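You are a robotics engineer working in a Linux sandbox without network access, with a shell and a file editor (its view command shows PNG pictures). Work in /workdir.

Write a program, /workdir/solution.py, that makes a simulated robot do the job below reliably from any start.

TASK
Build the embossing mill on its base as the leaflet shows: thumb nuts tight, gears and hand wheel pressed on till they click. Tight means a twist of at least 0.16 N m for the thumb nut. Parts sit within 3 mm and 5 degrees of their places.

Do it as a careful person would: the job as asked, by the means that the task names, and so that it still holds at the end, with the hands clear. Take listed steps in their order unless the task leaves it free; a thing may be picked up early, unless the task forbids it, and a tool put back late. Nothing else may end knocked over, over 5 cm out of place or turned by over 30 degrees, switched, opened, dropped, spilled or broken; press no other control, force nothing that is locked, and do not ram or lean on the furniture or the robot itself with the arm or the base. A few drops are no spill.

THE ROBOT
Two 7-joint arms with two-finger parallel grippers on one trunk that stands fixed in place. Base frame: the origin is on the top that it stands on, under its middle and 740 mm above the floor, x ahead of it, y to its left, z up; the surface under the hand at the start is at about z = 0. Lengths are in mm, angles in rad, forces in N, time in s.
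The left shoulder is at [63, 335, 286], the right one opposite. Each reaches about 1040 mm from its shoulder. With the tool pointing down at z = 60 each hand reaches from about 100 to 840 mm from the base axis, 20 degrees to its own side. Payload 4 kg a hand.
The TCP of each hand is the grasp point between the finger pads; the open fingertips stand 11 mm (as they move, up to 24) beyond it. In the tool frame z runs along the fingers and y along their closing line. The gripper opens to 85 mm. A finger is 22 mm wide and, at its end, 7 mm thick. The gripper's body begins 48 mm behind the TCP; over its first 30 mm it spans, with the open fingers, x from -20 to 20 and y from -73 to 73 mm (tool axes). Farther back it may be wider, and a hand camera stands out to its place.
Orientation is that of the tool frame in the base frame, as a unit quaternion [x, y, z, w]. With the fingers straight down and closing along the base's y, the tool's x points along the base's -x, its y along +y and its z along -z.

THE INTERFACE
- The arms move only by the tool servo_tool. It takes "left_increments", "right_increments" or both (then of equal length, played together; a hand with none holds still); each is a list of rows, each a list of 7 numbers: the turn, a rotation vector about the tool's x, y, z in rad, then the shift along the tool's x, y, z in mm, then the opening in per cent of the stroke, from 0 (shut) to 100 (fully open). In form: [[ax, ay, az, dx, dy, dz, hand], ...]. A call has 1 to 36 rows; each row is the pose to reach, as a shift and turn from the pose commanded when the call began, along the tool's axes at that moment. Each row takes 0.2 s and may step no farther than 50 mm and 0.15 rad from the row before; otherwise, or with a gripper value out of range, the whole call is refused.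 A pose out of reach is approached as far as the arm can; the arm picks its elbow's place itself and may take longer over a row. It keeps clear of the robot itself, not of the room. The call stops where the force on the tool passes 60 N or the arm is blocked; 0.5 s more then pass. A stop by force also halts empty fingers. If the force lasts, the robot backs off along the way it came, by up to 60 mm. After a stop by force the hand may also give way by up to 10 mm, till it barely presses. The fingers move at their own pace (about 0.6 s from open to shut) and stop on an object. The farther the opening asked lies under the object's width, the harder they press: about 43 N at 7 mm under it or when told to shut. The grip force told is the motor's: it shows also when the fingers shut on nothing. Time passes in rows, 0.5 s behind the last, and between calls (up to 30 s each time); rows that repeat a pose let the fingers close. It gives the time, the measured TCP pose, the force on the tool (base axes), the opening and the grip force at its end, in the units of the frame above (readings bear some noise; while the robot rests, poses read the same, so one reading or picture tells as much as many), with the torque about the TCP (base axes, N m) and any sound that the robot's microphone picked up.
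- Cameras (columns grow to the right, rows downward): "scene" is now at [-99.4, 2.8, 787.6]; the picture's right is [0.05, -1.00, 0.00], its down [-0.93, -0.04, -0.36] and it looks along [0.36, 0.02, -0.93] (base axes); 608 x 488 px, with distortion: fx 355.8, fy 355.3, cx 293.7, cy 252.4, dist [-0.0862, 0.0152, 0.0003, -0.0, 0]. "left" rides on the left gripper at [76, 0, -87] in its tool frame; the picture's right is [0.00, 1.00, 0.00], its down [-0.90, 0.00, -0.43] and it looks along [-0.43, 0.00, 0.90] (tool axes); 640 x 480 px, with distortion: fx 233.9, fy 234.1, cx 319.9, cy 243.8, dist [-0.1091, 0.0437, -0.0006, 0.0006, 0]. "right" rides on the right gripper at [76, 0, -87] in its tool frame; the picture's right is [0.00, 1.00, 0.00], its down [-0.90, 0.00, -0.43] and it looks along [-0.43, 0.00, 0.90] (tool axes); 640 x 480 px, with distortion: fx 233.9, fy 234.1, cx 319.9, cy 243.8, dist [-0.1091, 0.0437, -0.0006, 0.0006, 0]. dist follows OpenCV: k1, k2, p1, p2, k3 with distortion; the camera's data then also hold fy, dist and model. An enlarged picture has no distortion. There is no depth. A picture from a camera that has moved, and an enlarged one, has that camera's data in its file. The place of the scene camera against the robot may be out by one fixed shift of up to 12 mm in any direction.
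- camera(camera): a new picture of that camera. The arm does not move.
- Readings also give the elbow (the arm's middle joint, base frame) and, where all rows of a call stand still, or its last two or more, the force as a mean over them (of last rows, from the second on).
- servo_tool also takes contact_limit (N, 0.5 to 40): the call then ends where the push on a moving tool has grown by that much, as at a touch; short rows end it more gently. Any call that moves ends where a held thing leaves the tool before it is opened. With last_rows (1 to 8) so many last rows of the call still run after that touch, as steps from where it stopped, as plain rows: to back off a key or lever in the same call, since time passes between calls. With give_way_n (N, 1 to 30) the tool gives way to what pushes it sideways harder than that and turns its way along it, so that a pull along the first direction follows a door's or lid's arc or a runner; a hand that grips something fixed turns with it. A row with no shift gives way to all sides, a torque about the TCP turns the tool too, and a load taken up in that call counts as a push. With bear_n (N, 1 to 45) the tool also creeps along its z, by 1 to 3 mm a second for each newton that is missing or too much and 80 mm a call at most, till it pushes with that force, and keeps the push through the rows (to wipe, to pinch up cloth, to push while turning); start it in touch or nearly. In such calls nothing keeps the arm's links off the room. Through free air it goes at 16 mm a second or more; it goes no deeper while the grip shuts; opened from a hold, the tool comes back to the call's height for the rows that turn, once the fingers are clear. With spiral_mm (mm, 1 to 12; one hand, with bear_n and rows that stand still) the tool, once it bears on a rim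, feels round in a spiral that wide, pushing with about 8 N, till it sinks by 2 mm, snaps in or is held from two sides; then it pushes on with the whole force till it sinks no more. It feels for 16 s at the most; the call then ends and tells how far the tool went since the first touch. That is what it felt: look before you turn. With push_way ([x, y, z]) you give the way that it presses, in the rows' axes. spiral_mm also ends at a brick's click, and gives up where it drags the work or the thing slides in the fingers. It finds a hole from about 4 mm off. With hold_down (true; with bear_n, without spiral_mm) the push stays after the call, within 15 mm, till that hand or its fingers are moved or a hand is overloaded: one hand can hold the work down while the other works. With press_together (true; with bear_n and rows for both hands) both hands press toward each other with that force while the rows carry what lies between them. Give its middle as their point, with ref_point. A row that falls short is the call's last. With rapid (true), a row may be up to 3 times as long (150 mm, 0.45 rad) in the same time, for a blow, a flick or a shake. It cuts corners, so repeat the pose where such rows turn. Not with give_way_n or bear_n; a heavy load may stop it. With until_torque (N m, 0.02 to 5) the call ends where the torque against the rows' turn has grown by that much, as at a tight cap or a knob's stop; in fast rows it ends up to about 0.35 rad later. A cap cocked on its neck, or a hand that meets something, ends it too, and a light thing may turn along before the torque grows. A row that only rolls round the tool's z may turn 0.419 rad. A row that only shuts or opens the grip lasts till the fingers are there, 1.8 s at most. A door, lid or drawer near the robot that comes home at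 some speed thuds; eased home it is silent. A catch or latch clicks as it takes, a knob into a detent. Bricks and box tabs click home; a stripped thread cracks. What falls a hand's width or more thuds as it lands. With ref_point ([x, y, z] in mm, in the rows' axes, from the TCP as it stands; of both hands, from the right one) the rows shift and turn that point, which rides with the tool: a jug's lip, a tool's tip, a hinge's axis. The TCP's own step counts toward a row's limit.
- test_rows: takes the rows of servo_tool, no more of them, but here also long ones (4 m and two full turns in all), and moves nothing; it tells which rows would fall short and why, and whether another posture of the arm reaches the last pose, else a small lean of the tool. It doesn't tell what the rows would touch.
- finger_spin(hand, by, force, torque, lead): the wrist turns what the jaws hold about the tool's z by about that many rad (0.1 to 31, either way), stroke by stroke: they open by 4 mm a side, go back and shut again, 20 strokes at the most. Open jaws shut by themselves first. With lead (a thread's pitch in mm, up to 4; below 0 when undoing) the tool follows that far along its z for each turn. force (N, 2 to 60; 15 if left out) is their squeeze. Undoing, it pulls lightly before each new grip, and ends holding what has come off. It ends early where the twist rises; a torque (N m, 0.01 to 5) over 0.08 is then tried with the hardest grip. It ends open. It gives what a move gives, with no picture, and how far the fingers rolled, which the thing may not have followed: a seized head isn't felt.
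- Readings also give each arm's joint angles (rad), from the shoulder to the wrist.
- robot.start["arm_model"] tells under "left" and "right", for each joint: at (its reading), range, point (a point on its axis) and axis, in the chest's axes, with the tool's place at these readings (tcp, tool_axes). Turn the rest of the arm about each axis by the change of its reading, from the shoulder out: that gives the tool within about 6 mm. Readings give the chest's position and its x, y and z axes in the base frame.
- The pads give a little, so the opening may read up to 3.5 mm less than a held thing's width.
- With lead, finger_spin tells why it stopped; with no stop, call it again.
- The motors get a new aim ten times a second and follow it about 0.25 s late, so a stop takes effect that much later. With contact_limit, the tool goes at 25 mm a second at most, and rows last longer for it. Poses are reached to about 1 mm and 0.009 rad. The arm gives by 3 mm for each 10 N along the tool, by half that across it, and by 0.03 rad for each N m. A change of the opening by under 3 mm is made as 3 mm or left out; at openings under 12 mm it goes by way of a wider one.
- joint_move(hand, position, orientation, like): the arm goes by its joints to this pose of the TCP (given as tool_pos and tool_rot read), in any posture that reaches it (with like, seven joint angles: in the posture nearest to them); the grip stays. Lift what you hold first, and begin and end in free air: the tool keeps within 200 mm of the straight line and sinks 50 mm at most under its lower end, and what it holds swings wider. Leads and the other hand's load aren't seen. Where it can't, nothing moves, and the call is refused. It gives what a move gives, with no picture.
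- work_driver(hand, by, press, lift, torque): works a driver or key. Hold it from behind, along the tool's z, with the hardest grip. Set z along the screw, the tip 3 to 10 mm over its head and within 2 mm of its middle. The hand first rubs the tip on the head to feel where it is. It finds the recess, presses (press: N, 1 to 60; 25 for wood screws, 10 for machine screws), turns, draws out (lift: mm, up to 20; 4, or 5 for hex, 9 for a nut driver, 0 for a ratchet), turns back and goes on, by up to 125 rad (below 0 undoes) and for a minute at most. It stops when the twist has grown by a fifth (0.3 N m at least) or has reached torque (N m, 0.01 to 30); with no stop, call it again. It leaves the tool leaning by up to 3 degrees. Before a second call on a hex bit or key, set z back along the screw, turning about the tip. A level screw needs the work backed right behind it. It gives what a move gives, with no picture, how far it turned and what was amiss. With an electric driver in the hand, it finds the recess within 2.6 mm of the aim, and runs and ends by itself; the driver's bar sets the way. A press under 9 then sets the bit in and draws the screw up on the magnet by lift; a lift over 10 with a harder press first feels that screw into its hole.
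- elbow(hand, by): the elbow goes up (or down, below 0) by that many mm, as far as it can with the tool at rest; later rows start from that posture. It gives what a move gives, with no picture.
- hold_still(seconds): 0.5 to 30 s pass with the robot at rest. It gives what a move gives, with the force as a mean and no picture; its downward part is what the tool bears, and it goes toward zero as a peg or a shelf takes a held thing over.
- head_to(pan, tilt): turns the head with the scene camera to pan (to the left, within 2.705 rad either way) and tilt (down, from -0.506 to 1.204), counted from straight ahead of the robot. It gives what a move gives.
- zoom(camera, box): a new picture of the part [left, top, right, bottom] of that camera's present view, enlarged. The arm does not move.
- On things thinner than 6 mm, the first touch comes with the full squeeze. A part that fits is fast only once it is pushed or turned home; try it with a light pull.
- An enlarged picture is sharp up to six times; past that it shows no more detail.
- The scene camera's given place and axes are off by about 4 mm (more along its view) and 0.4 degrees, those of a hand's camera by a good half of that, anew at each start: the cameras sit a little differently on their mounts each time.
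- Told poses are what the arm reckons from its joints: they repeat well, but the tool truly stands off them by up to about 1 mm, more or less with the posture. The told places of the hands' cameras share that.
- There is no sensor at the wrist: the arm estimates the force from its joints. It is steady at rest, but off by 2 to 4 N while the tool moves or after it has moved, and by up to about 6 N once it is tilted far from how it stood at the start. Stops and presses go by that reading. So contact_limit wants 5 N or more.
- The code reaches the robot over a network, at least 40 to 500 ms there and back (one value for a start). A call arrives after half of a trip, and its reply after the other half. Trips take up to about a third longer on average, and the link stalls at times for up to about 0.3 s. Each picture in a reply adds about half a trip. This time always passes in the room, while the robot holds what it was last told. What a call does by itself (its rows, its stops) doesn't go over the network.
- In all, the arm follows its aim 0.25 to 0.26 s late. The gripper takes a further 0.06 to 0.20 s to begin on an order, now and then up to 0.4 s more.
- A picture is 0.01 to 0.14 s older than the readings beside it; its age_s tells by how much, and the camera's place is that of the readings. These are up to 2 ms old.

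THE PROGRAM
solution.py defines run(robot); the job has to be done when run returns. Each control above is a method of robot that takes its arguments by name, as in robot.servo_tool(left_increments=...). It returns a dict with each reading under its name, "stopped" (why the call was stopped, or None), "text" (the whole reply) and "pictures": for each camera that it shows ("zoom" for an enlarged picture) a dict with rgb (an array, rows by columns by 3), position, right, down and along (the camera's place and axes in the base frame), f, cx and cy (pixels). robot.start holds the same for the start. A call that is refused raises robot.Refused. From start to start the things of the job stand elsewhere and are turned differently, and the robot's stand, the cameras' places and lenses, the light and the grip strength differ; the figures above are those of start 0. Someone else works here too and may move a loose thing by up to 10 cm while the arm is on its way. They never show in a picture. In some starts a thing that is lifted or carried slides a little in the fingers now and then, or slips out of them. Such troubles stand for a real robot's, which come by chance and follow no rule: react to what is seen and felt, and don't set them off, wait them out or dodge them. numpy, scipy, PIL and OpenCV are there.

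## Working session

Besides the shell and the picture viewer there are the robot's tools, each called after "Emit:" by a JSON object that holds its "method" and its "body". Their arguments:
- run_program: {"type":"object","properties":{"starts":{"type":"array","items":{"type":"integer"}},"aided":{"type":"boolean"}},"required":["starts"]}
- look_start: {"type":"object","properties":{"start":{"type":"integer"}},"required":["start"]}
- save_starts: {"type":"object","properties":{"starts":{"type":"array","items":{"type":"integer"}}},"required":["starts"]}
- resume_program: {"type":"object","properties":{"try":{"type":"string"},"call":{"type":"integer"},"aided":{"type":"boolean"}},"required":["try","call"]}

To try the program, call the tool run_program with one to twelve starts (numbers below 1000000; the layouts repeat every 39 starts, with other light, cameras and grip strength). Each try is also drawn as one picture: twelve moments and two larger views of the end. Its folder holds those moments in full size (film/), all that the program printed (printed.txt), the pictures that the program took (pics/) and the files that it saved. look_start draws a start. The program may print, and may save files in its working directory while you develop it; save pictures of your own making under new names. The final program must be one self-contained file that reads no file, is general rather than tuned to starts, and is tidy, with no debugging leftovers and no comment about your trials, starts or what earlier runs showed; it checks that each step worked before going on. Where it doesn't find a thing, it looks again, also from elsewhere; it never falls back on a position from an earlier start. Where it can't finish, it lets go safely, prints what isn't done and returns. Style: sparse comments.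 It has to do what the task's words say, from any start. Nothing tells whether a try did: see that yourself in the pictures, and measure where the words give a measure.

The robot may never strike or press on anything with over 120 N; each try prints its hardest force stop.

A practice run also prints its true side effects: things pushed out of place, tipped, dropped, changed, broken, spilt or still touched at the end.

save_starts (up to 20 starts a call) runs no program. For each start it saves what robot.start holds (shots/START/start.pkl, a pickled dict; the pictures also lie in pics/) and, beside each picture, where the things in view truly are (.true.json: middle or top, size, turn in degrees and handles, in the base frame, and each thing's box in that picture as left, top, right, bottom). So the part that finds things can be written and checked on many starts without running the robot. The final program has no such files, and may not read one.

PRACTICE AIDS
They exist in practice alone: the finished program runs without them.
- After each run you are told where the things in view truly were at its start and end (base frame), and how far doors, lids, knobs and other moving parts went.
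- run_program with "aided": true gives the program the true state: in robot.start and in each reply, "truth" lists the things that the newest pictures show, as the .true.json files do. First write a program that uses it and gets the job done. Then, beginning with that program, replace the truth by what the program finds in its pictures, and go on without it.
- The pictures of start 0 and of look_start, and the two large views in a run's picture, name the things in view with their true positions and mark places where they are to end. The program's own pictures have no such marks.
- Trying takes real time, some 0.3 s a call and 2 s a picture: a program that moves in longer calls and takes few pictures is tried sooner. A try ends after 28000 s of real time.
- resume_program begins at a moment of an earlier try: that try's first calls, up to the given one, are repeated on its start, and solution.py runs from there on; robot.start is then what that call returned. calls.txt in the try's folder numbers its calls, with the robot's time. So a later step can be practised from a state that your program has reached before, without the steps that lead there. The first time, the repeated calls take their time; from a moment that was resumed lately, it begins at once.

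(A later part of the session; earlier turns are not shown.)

View /workdir/view/a.jpg

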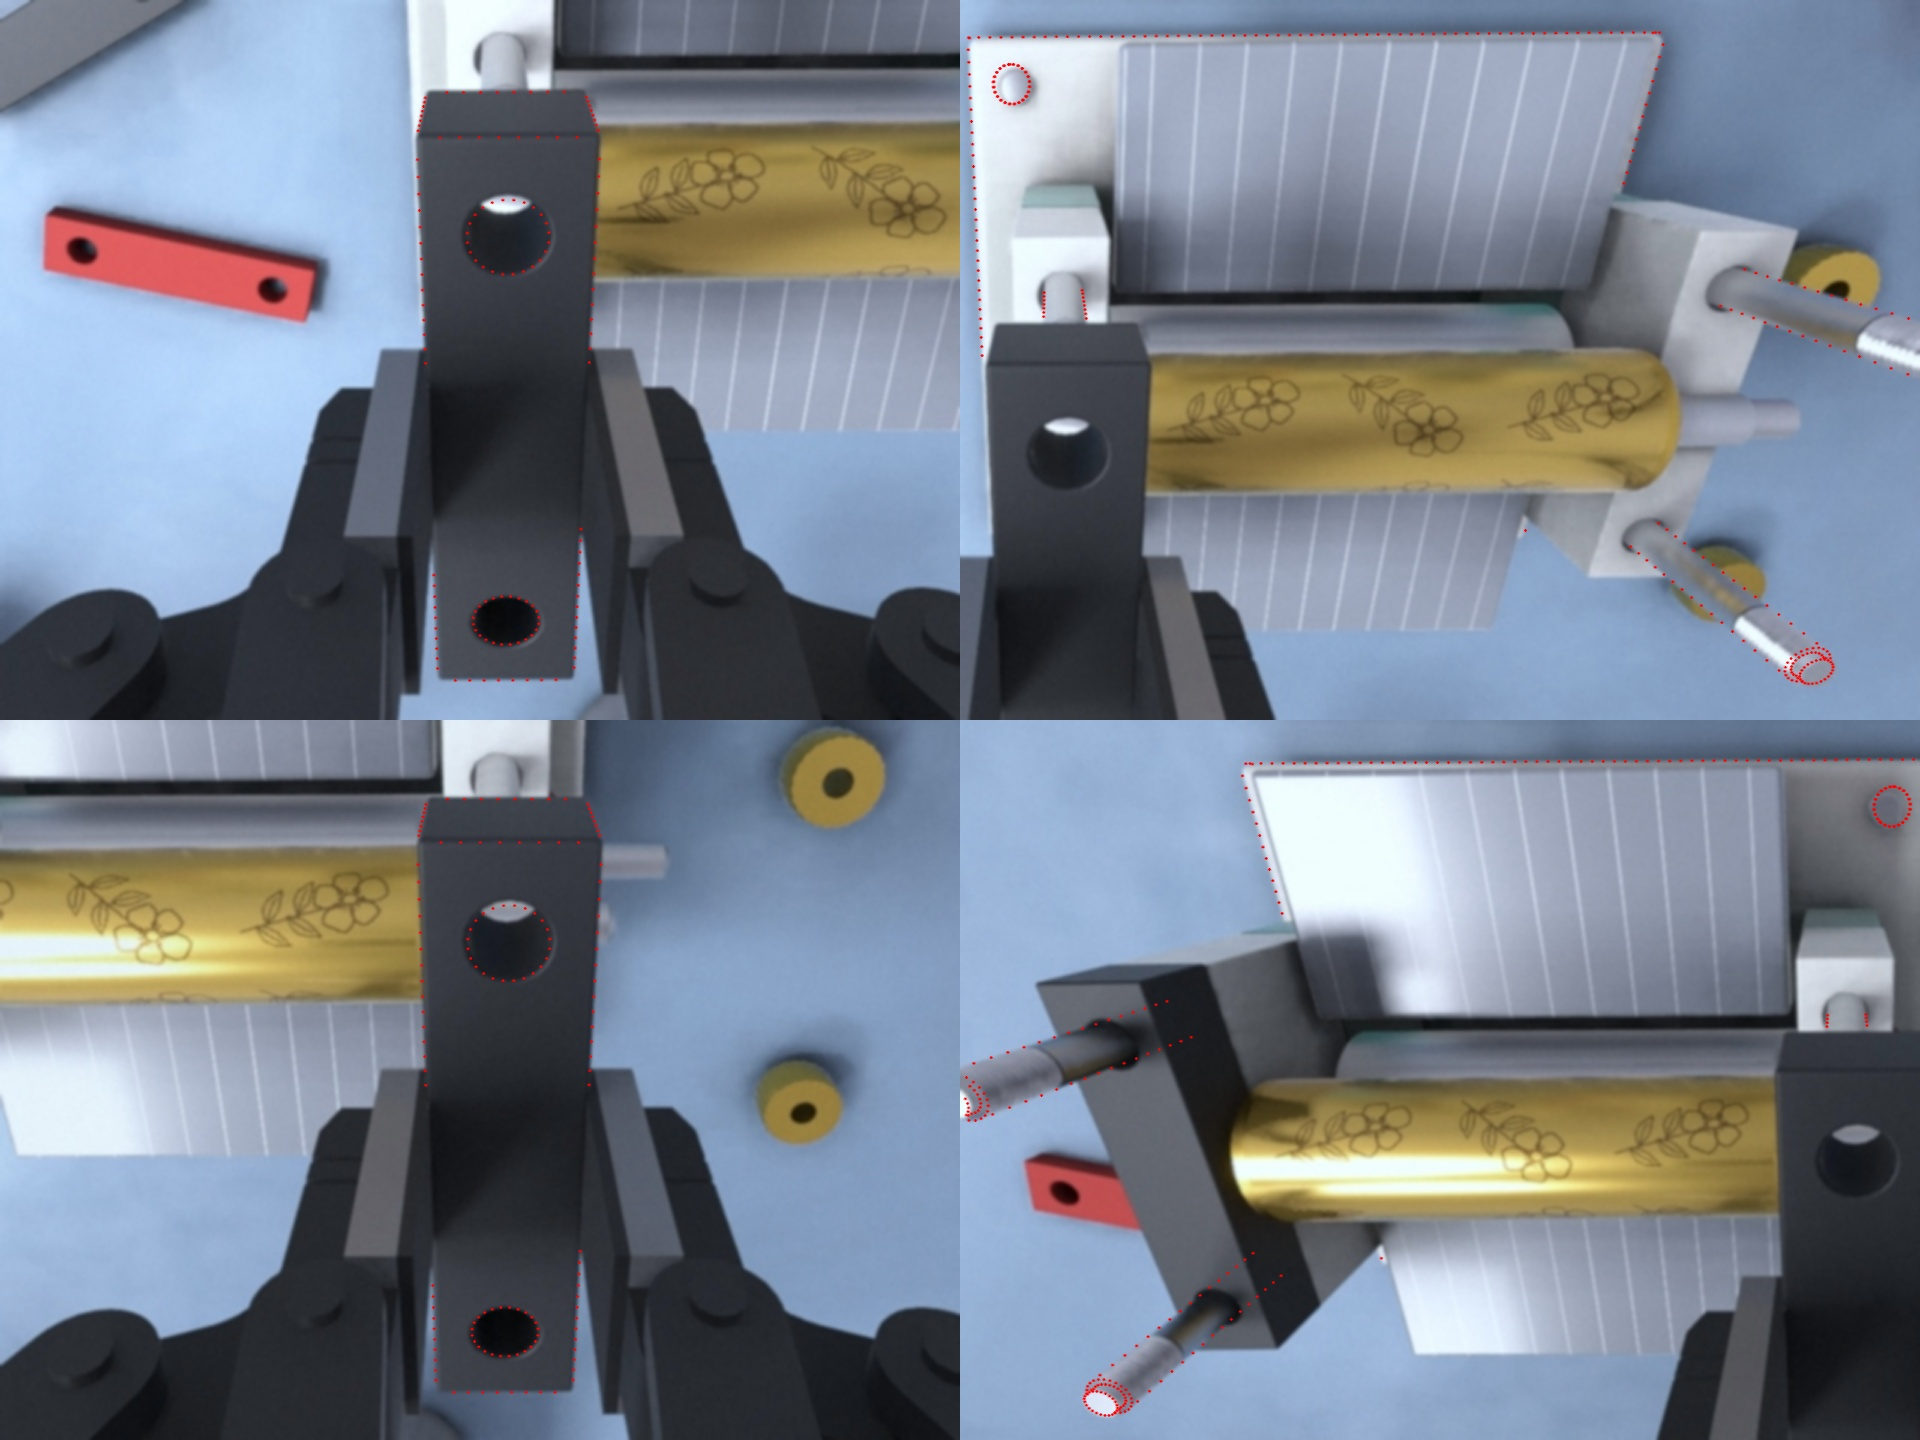

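```bash
cd /workdir; wc -l src/*.py dev/*.py; cat dev/build.sh
```

```text
    65 src/00_head.py
   150 src/10_shapes.py
   117 src/20_vision.py
   130 src/30_parts.py
   133 src/40_detect.py
   148 src/50_arm.py
   143 src/60_world.py
   213 src/70_motion.py
   128 src/80_plan.py
   305 src/90_job.py
    50 dev/basic.py
   101 dev/basic2.py
    25 dev/col.py
    25 dev/dims.py
    20 dev/dims2.py
    29 dev/dims3.py
    29 dev/dims4.py
    76 dev/dry.py
     1 dev/dry_patch.py
    29 dev/feas.py
    67 dev/harness.py
    34 dev/kin.py
    32 dev/kin0.py
    24 dev/lay.py
    35 dev/load.py
    18 dev/main_steps.py
     8 dev/main_survey.py
    14 dev/meas.py
    25 dev/mkworlds.py
    17 dev/mont.py
     7 dev/show.py
     9 dev/t1.py
    20 dev/t2.py
     7 dev/t3.py
    10 dev/t4.py
    14 dev/t5.py
    16 dev/t6.py
  2274 total
#!/bin/bash
cd /workdir
if [ -z "$1" ]; then cat src/*.py > solution.py; else cat src/*.py dev/harness.py dev/main_$1.py > solution.py; fi
python3 -m py_compile solution.py && wc -l solution.py
```

```bash
cd /workdir; cat src/00_head.py src/10_shapes.py src/20_vision.py src/30_parts.py
```

```text
"""Builds the embossing mill: finds each part, plans a grasp that also suits its seat, fits it and checks it."""
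import collections
import copy
import functools
import itertools

import cv2
import numpy as np
from numpy import pi
from numpy.linalg import inv, norm
from scipy.spatial.transform import Rotation

X, Y, Z = np.eye(3)


class Trouble(Exception):
    """A step did not work; it may be tried again."""


def frame(R=np.eye(3), p=(0, 0, 0)):
    T = np.eye(4)
    T[:3, :3], T[:3, 3] = R, p
    return T


def shift(*p):
    return frame(p=np.ravel(p))


def turn(vector):
    return frame(Rotation.from_rotvec(vector).as_matrix())


def nudge(x):
    return shift(x[:3]) @ turn(x[3:6])


def carry(T, points):
    return np.asarray(points, float) @ T[:3, :3].T + T[:3, 3]


def unit(v):
    return v / norm(v, axis=-1, keepdims=True)


def rotvec(T):
    return Rotation.from_matrix(T[..., :3, :3]).as_rotvec()


def angle(A, B):
    """By how much two poses are turned against each other."""
    return np.arccos(np.clip(((A[..., :3, :3] * B[..., :3, :3]).sum((-1, -2)) - 1) / 2, -1, 1))


def apart(A, B):
    return norm(A[..., :3, 3] - B[..., :3, 3], axis=-1)


def between(A, B, t):
    return frame(A[:3, :3], A[:3, 3] + t * (B[:3, 3] - A[:3, 3])) @ turn(t * rotvec(inv(A) @ B))


def spaced(lo, hi, step):
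    n = max(1, int(round((hi - lo) / step)))
    return lo + (np.arange(n) + 0.5) * (hi - lo) / n


# ---------------------------------------------------------------- shapes

class Solid:
    """A box, or a cylinder along one axis, given by its bounds."""

    def __init__(self, x, y, z, axis=None, edged=True, painted=True):
        self.lo, self.hi = np.array([v if np.ndim(v) else (-v, v) for v in (x, y, z)], float).T
        self.mid, self.half = (self.lo + self.hi) / 2, (self.hi - self.lo) / 2
        self.axis, self.edged, self.painted = axis, edged, painted
        if axis is not None:
            self.across = [(axis + 1) % 3, (axis + 2) % 3]
            self.radius = self.half[self.across[0]]

    def distance(self, points):
        d = [np.abs(points[..., i] - self.mid[i]) for i in range(3)]
        if self.axis is None:
            d = [v - h for v, h in zip(d, self.half)]
        else:
            d = [np.sqrt(sum(d[i] ** 2 for i in self.across)) - self.radius, d[self.axis] - self.half[self.axis]]
        return np.sqrt(sum(np.maximum(v, 0) ** 2 for v in d)) + np.minimum(functools.reduce(np.maximum, d), 0)

    def hides(self, points, eye, grow):
        start, way = points - self.mid, eye - points + 1e-9
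        a, b = (-self.half - grow - start) / way, (self.half + grow - start) / way
        enter, leave = np.maximum(np.minimum(a, b).max(1), 0), np.minimum(np.maximum(a, b).min(1), 1)
        if self.axis is not None:
            s, w = start[:, self.across], way[:, self.across]
            t = np.clip(-(s * w).sum(1) / (w * w).sum(1), enter, leave)
            return (enter < leave) & (norm(s + t[:, None] * w, axis=1) < self.radius + grow)
        return enter < leave

    def ring(self, angles):
        u, v = np.eye(3)[self.across]
        return np.outer(np.cos(angles), u) + np.outer(np.sin(angles), v)

    def corners(self):
        if self.axis is None:
            return self.mid + self.half * np.array(list(itertools.product((-1, 1), repeat=3)))
        rim = self.mid + self.radius * self.ring(spaced(0, 2 * pi, 0.3))
        along = np.eye(3)[self.axis] * self.half
        return np.vstack([rim - along, rim + along])

    def edges(self, step):
        if self.axis is None:
            pairs = itertools.combinations(self.corners(), 2)
            return np.vstack([segment(a, b, step, 1.5) for a, b in pairs if np.count_nonzero(np.abs(a - b) > 1e-6) == 1])
        angles = spaced(0, 2 * pi, min(step / self.radius, 0.26))
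        along = np.eye(3)[self.axis] * self.half
        return np.vstack([np.c_[self.mid + s * along + self.radius * self.ring(angles), self.ring(angles + pi / 2)] for s in (-1, 1)])

    def flanks(self, eye, step):
        d = (eye - self.mid)[self.across]
        if norm(d) < 1.05 * self.radius:
            return np.zeros((0, 6))
        angles = np.arctan2(d[1], d[0]) + np.array([-1, 1]) * np.arccos(self.radius / norm(d))
        along = np.eye(3)[self.axis] * self.half
        return np.vstack([segment(p - along, p + along, step, 0.7) for p in self.mid + self.radius * self.ring(angles)])

    def skin(self, step):
        grid = [np.linspace(a, b, int(np.ceil((b - a) / step)) + 1) for a, b in zip(self.lo, self.hi)]
        points = np.stack(np.meshgrid(*grid), -1).reshape(-1, 3)
        points = points[np.abs(self.distance(points)) < 1e-6]
        if self.axis is None:
            return points
        rim = self.radius * self.ring(spaced(0, 2 * pi, min(step / self.radius, 0.8)))
        axis = self.mid + np.outer(grid[self.axis] - self.mid[self.axis], np.eye(3)[self.axis])
        return np.vstack([points, (axis[:, None] + rim).reshape(-1, 3)])


def rod(radius, z, x=0.0, y=0.0, **more):
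    return Solid((x - radius, x + radius), (y - radius, y + radius), z, axis=2, **more)


def axle(radius, y, z=0.0, **more):
    return Solid(radius, y, (z - radius, z + radius), axis=1, **more)


def segment(a, b, step, trim=0.0):
    a, b = np.array(a, float), np.array(b, float)
    length = norm(b - a)
    trim = min(trim, length / 3)
    points = a + np.outer(spaced(trim, length - trim, step), (b - a) / length)
    return np.c_[points, np.tile((b - a) / length, (len(points), 1))]


def polygon(corners, step, trim=0.0):
    return np.vstack([segment(a, b, step, trim) for a, b in zip(corners, np.roll(corners, 1, 0))])


class Shape:
    """Solids less cuts, with the edges that a picture shows of them (rows of point and direction)."""

    def __init__(self, solids, cuts=(), lines=(), step=2.0):
        self.solids, self.cuts, self.step = solids, cuts, step
        edges = np.vstack([np.zeros((0, 6))] + [s.edges(step) for s in [*solids, *cuts] if s.edged])
        keep = np.abs(self.distance(edges[:, :3])) < 0.05
        for cut in cuts:
            keep &= cut.distance(edges[:, :3]) > -0.05
            if cut.axis == 1:
                keep &= norm((edges[:, :3] - cut.mid)[:, cut.across], axis=1) > cut.radius - 0.05
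        self.edges = np.vstack([edges[keep], *lines])
        self.corners = np.vstack([s.corners() for s in solids])
        self.box = Solid(*zip(self.corners.min(0), self.corners.max(0)))
        self.mid, self.radius = self.box.mid, norm(self.corners - self.box.mid, axis=1).max()

    def skin(self):
        return np.vstack([s.skin(np.clip(s.half.min() / 3, 4, 8)) for s in self.solids])

    def distance(self, points):
        return functools.reduce(np.minimum, (s.distance(points) for s in self.solids))

    def hides(self, points, eye, grow):
        hidden = self.box.hides(points, eye, grow + 0.2)
        if hidden.any():
            hidden[hidden] = np.any([s.hides(points[hidden], eye, grow) & (s.distance(eye) > 8) for s in self.solids], 0)
        return hidden

    def outline(self, eye):
        round_ones = [s.flanks(eye, self.step) for s in self.solids if s.edged and s.axis is not None]
        edges = np.vstack([self.edges, *round_ones])
        return edges[~self.hides(edges[:, :3], eye, -0.15)]


def distances(points, obstacles, limit):
    """From each point to the nearest of the (shape, pose) obstacles, told up to the limit."""
    flat = np.ascontiguousarray(points.reshape(-1, 3).T)
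    least, lo, hi = np.full(flat.shape[1], float(limit)), flat.min(1), flat.max(1)
    poses = np.array([pose for _, pose in obstacles]).reshape(-1, 4, 4)
    mids, halves = (np.array([getattr(shape.box, a) for shape, _ in obstacles]).reshape(-1, 3, 1) for a in ('mid', 'half'))
    centres, extents = poses[:, :3, 3] + (poses[:, :3, :3] @ mids)[..., 0], (np.abs(poses[:, :3, :3]) @ halves)[..., 0] + limit
    for i in np.flatnonzero(((centres + extents > lo) & (centres - extents < hi)).all(1)):
        local = poses[i, :3, :3].T @ (flat - poses[i, :3, 3:])
        x, y, z = np.abs(local - mids[i]) < halves[i] + limit
        near = np.flatnonzero(x & y & z)
        if len(near):
            least[near] = np.minimum(least[near], obstacles[i][0].distance(local[:, near].T))
    return least.reshape(points.shape[:-1])


def block(x, y, z, axis=None):
    return Shape([Solid(x, y, z, axis, edged=False)])


def strut(a, b, radius):
    z = unit(np.subtract(b, a))
    x = unit(np.cross(np.eye(3)[np.argmin(np.abs(z))], z))
    return block(radius, radius, (0, norm(np.subtract(b, a))), 2), frame(np.c_[x, np.cross(z, x), z], a)


# ---------------------------------------------------------------- pictures

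def camera_frame(picture):
    axes = np.array([picture['right'], picture['down'], picture['along']]).T
    return frame(Rotation.from_matrix(axes).as_matrix(), picture['position'])


class View:
    """An enlarged (so undistorted) picture, and the things known to stand in its way."""

    def __init__(self, picture, correction=np.eye(4), blockers=()):
        self.told = camera_frame(picture)
        self.pose = self.told @ correction
        self.f, self.centre = picture['f'], np.array([picture['cx'], picture['cy']])
        self.image = cv2.GaussianBlur(picture['rgb'].astype(np.float32), (0, 0), 0.8)
        self.size = np.array(self.image.shape[1::-1])
        self.blockers = list(blockers)

    @property
    def eye(self):
        return self.pose[:3, 3]

    def project(self, points):
        c = (points - self.eye) @ self.pose[:3, :3]
        return self.f * c[..., :2] / np.maximum(c[..., 2:], 1.0) + self.centre

    def ground(self, pixels, height):
        rays = ((pixels - self.centre) / self.f) @ self.pose[:3, :2].T + self.pose[:3, 2]
        return self.eye + rays * (height - self.eye[2]) / np.minimum(rays[..., 2:], -0.02)

    def window(self, zoom, corner):
        part = copy.copy(self)
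        part.f, part.centre = self.f * zoom, (self.centre + 0.5) * zoom - 0.5 - corner
        return part

    def sample(self, pixels):
        return cv2.remap(self.image, pixels.astype(np.float32), None, cv2.INTER_LINEAR, borderMode=cv2.BORDER_REPLICATE)

    def shows(self, points, others=()):
        pixels = self.project(points)
        seen = ((pixels > 3) & (pixels < self.size - 4)).all(1)
        for shape, pose in [*self.blockers, *others]:
            index = np.flatnonzero(seen)
            if len(index):
                local = inv(pose)
                seen[index] = ~shape.hides(carry(local, points[index]), carry(local, self.eye), 0.5)
        return seen


def find_edges(view, shape, pose, reach, others=()):
    """For each visible edge point: the picture's edge within reach (mm) across it, and how clear that is."""
    edges = shape.outline(carry(inv(pose), view.eye))
    edges = edges[view.shows(carry(pose, edges[:, :3]), others)]
    scale = view.f / norm(carry(pose, shape.mid) - view.eye)
    pixels = view.project(carry(pose, edges[:, :3]))
    along = view.project(carry(pose, edges[:, :3] + 0.1 * edges[:, 3:])) - pixels
    keep = norm(along, axis=1) > 0.02 * scale
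    points, pixels, along = edges[keep, :3], pixels[keep], unit(along[keep])
    normal = along[:, ::-1] * (1, -1)
    if not len(points):
        return points, normal, np.zeros(0), np.zeros(0), np.zeros(0), scale
    n = int(np.clip(np.ceil(reach * scale), 2, 60))
    offsets = np.arange(-n - 2, n + 3)
    across = pixels[:, None] + normal[:, None] * offsets[:, None]
    profile = np.mean([view.sample(across + k * along[:, None]) for k in (-1.5, 0, 1.5)], 0)
    slope = norm(profile[:, 2:] - profile[:, :-2], axis=2) / np.sqrt(profile[:, 1:-1].mean(2) / 128 + 0.1)
    before, here, after = slope[:, :-2], slope[:, 1:-1], slope[:, 2:]
    clear = np.where((here >= before) & (here > after), here ** 2 / (here ** 2 + 12.0 ** 2), 0)
    best = np.argmax(clear * np.exp(-(offsets[2:-2] / n) ** 2), 1)
    before, here, after, clear = (a[np.arange(len(best)), best] for a in (before, here, after, clear))
    offset = best - n + np.clip(0.5 * (after - before) / np.maximum(2 * here - before - after, 1e-6), -0.5, 0.5)
    return points, normal, (normal * pixels).sum(1) + offset, clear, offset, scale


def align(views, shape, poses_of, sigma, reaches, others=()):
    """The parameters, spread by sigma about zero, for which poses_of lays the shape on the views' edges."""
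    sigma = np.asarray(sigma, float)
    x = np.zeros(len(sigma))
    for reach in reaches:
        found = [find_edges(v, shape, T, reach, others) for v, T in zip(views, poses_of(x))]
        weight = np.concatenate([f[3] for f in found])
        if weight.sum() < 5:
            break
        width = np.concatenate([np.full(len(f[3]), max(0.3 * reach, 0.6 / f[5])) for f in found])

        def misses(x):
            return np.concatenate([((v.project(carry(T, f[0])) * f[1]).sum(1) - f[2]) / f[5]
                                   for v, T, f in zip(views, poses_of(x), found)]) / width

        miss = misses(x)
        J = np.stack([(misses(x + step) - miss) * 1e3 for step in np.diag(sigma) * 1e-3], 1)
        u = np.zeros(len(x))
        for _ in range(6):
            w = 0.3 * weight / (1 + (miss + J @ u) ** 2) ** 1.5
            u = -np.linalg.solve(J.T @ (J * w[:, None]) + np.eye(len(x)), J.T @ (w * miss) + x / sigma)
        x = x + u * sigma
    return x


def fit_pose(views, shape, pose, sigma, reaches, axes=np.eye(4), others=()):
    """The pose moved onto the views' edges; sigma holds for shifts and turns along the given axes."""
    pivot = frame(axes[:3, :3], carry(pose, shape.mid))
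    rest = inv(pivot) @ pose
    x = align(views, shape, lambda x: [pivot @ nudge(x) @ rest] * len(views), sigma, reaches, others)
    return pivot @ nudge(x) @ rest


def edge_score(view, shape, pose, others=()):
    """How much of the visible outline lies on edges, each direction counting alike, and what share of it is visible."""
    points, normal, _, clear, offset, scale = find_edges(view, shape, pose, 1.0, others)
    if len(points) < 8:
        return 0.0, 0.0
    on_edge = np.sqrt(clear) * np.exp(-(offset / max(0.6 * scale, 1.3)) ** 2)
    alike = ((normal @ normal.T) ** 8).mean(1)
    return np.average(on_edge, weights=1 / (alike + 0.1)), len(points) / len(shape.outline(carry(inv(pose), view.eye)))


# ---------------------------------------------------------------- the kit
# Mill frame: origin under the middle of the base, x along the feed, y along the rollers, the gears at -y.

PLATE, POST_TOP, PEG_TOP, LOWER_AXIS, UPPER_AXIS, TOOTH = 14.0, 144.0, 34.0, 54.0, 94.0, 2 * pi / 22
POSTS = [(x, y) for y in (70, -70) for x in (30, -30)]
TRIANGLE = np.array([[0, -94, PLATE], [8, -85, PLATE], [-8, -85, PLATE]])
HALF_TURN = [np.eye(4), turn(Z * pi)]


def rolls(axis, n):
    return [turn(axis * 2 * pi * k / n) for k in range(n)]


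class Pinch:
    """Two opposite faces, or lines, that the pads can take: their middle, closing axis, width and extent."""

    def __init__(self, middle, axis, width, half, pose=np.eye(4)):
        grid = np.stack(np.meshgrid(*[spaced(-h, h, 1.5) for h in half]), -1).reshape(-1, 3)
        self.points, self.axis, self.width = carry(pose, grid + middle), pose[:3, :3] @ axis, width


def box_pinches(solid):
    return [Pinch(solid.mid, axis, 2 * solid.half @ axis, solid.half * (1 - axis)) for axis in np.eye(3) if solid.half @ axis < 36]


def disc_pinches(radius, z, flat):
    middle, half = Z * np.mean(z), (z[1] - z[0]) / 2
    across = [Pinch(middle, Y, 2 * radius, (flat, 0, half), T) for T in rolls(Z, 24)[:12]]
    return across + [Pinch(middle, Z, 2 * half, (0.7 * radius, 0.7 * radius, 0))]


class Kind:
    """A sort of part. twins: turns that leave it as good on its seat; rests: how it can lie, the usual way first;
    span: the turn after which it looks the same lying so; entry: its way out of the seat until it is free;
    drop: how far above the seat it may be let go."""

    def __init__(self, name, colour, shape, pinches=(), twins=HALF_TURN, rests=(), span=pi, entry=0.0, drop=0.0, trim='steel',
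                 lookalikes=HALF_TURN[:1]):
        self.name, self.colour, self.trim, self.shape, self.pinches = name, colour, trim, shape, pinches
        self.twins, self.span, self.entry, self.drop, self.lookalikes = twins, span, entry, drop, lookalikes
        self.rests = []
        for vector in [0 * Z, *rests]:
            T = turn(vector) @ shift(-shape.mid)
            self.rests.append(shift(0, 0, -carry(T, shape.corners)[:, 2].min()) @ T)

    def rest_of(self, pose):
        return int(np.argmax([max((rest @ T)[2, :3] @ pose[2, :3] for T in self.twins) for rest in self.rests]))

    def height(self, pose):
        return max(carry(pose, s.corners())[:, 2].max() for s in self.shape.solids if s.painted)


def bar(name, colour, height, grooves, flips, **more):
    body = Solid(42, 10, (0, height))
    cuts = [rod(4.7, (0, height), x) for x in (-30, 30)] + [axle(6.3, 10, z) for z in grooves]
    lips = [segment((x, -10, z), (x, 10, z), 2, 1.5) for x in (-6.3, 6.3) for z in grooves]
    twins = HALF_TURN + [shift(0, 0, height) @ turn(X * pi) @ T for T in HALF_TURN if flips]
    rests = [Y * pi / 2, X * pi / 2] + [X * pi] * (not flips)
    return Kind(name, colour, Shape([body], cuts, lips), box_pinches(body), twins, rests, **more)


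def roller(name, colour, end, **more):
    ends = [axle(6, (59, 83), painted=False), axle(6, (-83, -59), painted=False), axle(4.5, (-end, -83), painted=False)]
    pinches = [Pinch(0 * X, X, 31, (0, 45, 0))]
    return Kind(name, colour, Shape([axle(15.5, 59)] + ends), pinches, [np.eye(4)], span=2 * pi, lookalikes=HALF_TURN, **more)


def gear(name, colour):
    angles = (np.arange(22)[:, None] * TOOTH + [-0.09, -0.035, 0.035, 0.09]).ravel()
    rim = np.tile([18, 21.5, 21.5, 18], 22)[:, None] * np.c_[np.cos(angles), np.sin(angles), 0 * angles]
    shape = Shape([rod(21.3, (0, 12), edged=False)], [rod(4.9, (0, 12))], [polygon(rim + Z * z, 2) for z in (0, 12)])
    twins = rolls(Z, 24)
    return Kind(name, colour, shape, disc_pinches(21.4, (0, 12), 4.5), twins, span=TOOTH, lookalikes=rolls(Z, 44)[:2])


def base_shape():
    solids = [Solid(79.6, 94.6, (0, PLATE))]
    for x, y in POSTS:
        a, b = np.sign([x, y])
        solids += [rod(4, (PLATE, POST_TOP - 2), x, y, painted=False), rod(2.9, (POST_TOP - 2, POST_TOP), x, y, painted=False),
                   rod(4, (PLATE, PEG_TOP - 3), 50 * a, 36 * b, painted=False), rod(5, (PLATE, 16), 68 * a, 83 * b, painted=False)]
    return Shape(solids, step=3)


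TABLE_TOP, HANDLE = Solid(27, 57, (48, 55)), Solid(7, 25, (8, 32), painted=False)
BASE = Kind('base', 'plate', base_shape())
LEAFLET = Shape([Solid((0, 25), 211, (0, 297), edged=False), Solid((25, 110), 150, (50, 200), edged=False)])
FEED_TABLE = Kind('feed table', 'grey', Shape([TABLE_TOP, Solid(6, 48, (24, 48)), Solid(14, 48, (0, 24))], step=3),
                  box_pinches(TABLE_TOP)[:1] + box_pinches(Solid(14, 48, (0, 24)))[:1], entry=PEG_TOP - PLATE, drop=2)
CHEEK = bar('side cheek', 'green', 40, [40], False, entry=POST_TOP - PLATE, drop=8)
WHITE_BEARING = bar('white bearing', 'white', 40, [0, 40], True, entry=POST_TOP - 54, drop=4)
BLACK_BEARING = bar('black bearing', 'black', 18, [0], False, entry=POST_TOP - 94, drop=12)
PAD = bar('pressure pad', 'red', 8, [], True, entry=POST_TOP - 112, drop=4)
PLAIN_ROLLER = roller('plain roller', 'steel', 113, entry=22, drop=22)
PATTERNED_ROLLER = roller('patterned roller', 'brass', 95, entry=16, drop=3)
BRIDGE = Kind('top bridge', 'green', Shape([Solid(42, 82, (0, 8)), HANDLE], [rod(4.7, (0, 8), x, y) for x, y in POSTS], step=3),
              box_pinches(HANDLE)[:1], entry=POST_TOP - 120, drop=2, trim='black')
NUT = Kind('thumb nut', 'brass', Shape([rod(12.8, (6, 18)), rod(10, (0, 6))], [rod(4.35, (0, 18))]),
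           disc_pinches(12.8, (6, 18), 2), rolls(Z, 24), [X * pi], span=0.01, entry=POST_TOP - 128)
YELLOW_GEAR, BLUE_GEAR = gear('yellow gear', 'yellow'), gear('blue gear', 'blue')
WHEEL = Kind('hand wheel', 'pink', Shape([rod(28, (4, 18)), rod(9, (0, 4)), rod(3.7, (18, 24), 19, edged=False, painted=False),
                                          rod(6.8, (24, 40), 19, painted=False)], [rod(4.9, (0, 18))]),
             disc_pinches(28, (4, 18), 3), rolls(Z, 24), span=2 * pi, entry=18, trim='black')
YELLOW_GEAR.entry, BLUE_GEAR.entry = 12, 30


def on_shaft(y, z):
    return shift(0, y, z) @ turn(X * pi / 2)


STEPS = [
    (FEED_TABLE, [shift(x, 0, PLATE) for x in (50, -50)]),
    (CHEEK, [shift(0, y, PLATE) for y in (70, -70)]),
    (PLAIN_ROLLER, [shift(0, 0, LOWER_AXIS)]),
    (WHITE_BEARING, [shift(0, y, 54) for y in (70, -70)]),
    (PATTERNED_ROLLER, [shift(0, 0, UPPER_AXIS)]),
    (BLACK_BEARING, [shift(0, y, 94) for y in (70, -70)]),
    (PAD, [shift(0, y, 112) for y in (70, -70)]),
    (BRIDGE, [shift(0, 0, 120)]),
    (NUT, [shift(x, y, 128) for x, y in POSTS]),
    (YELLOW_GEAR, [on_shaft(-83, UPPER_AXIS)]),
    (BLUE_GEAR, [on_shaft(-83, LOWER_AXIS)]),
    (WHEEL, [on_shaft(-95, LOWER_AXIS)]),
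]
CRADLE_HEIGHT = 6.0
CRADLE = Shape([Solid(54, y, (0, z), edged=False) for y, z in ((52, CRADLE_HEIGHT), ((34, 46), 9), ((-46, -34), 9))])
for cradled in (PLAIN_ROLLER, PATTERNED_ROLLER):
    cradled.rests = [shift(0, 0, 15.5 + CRADLE_HEIGHT), shift(0, 0, 15.5)]
```

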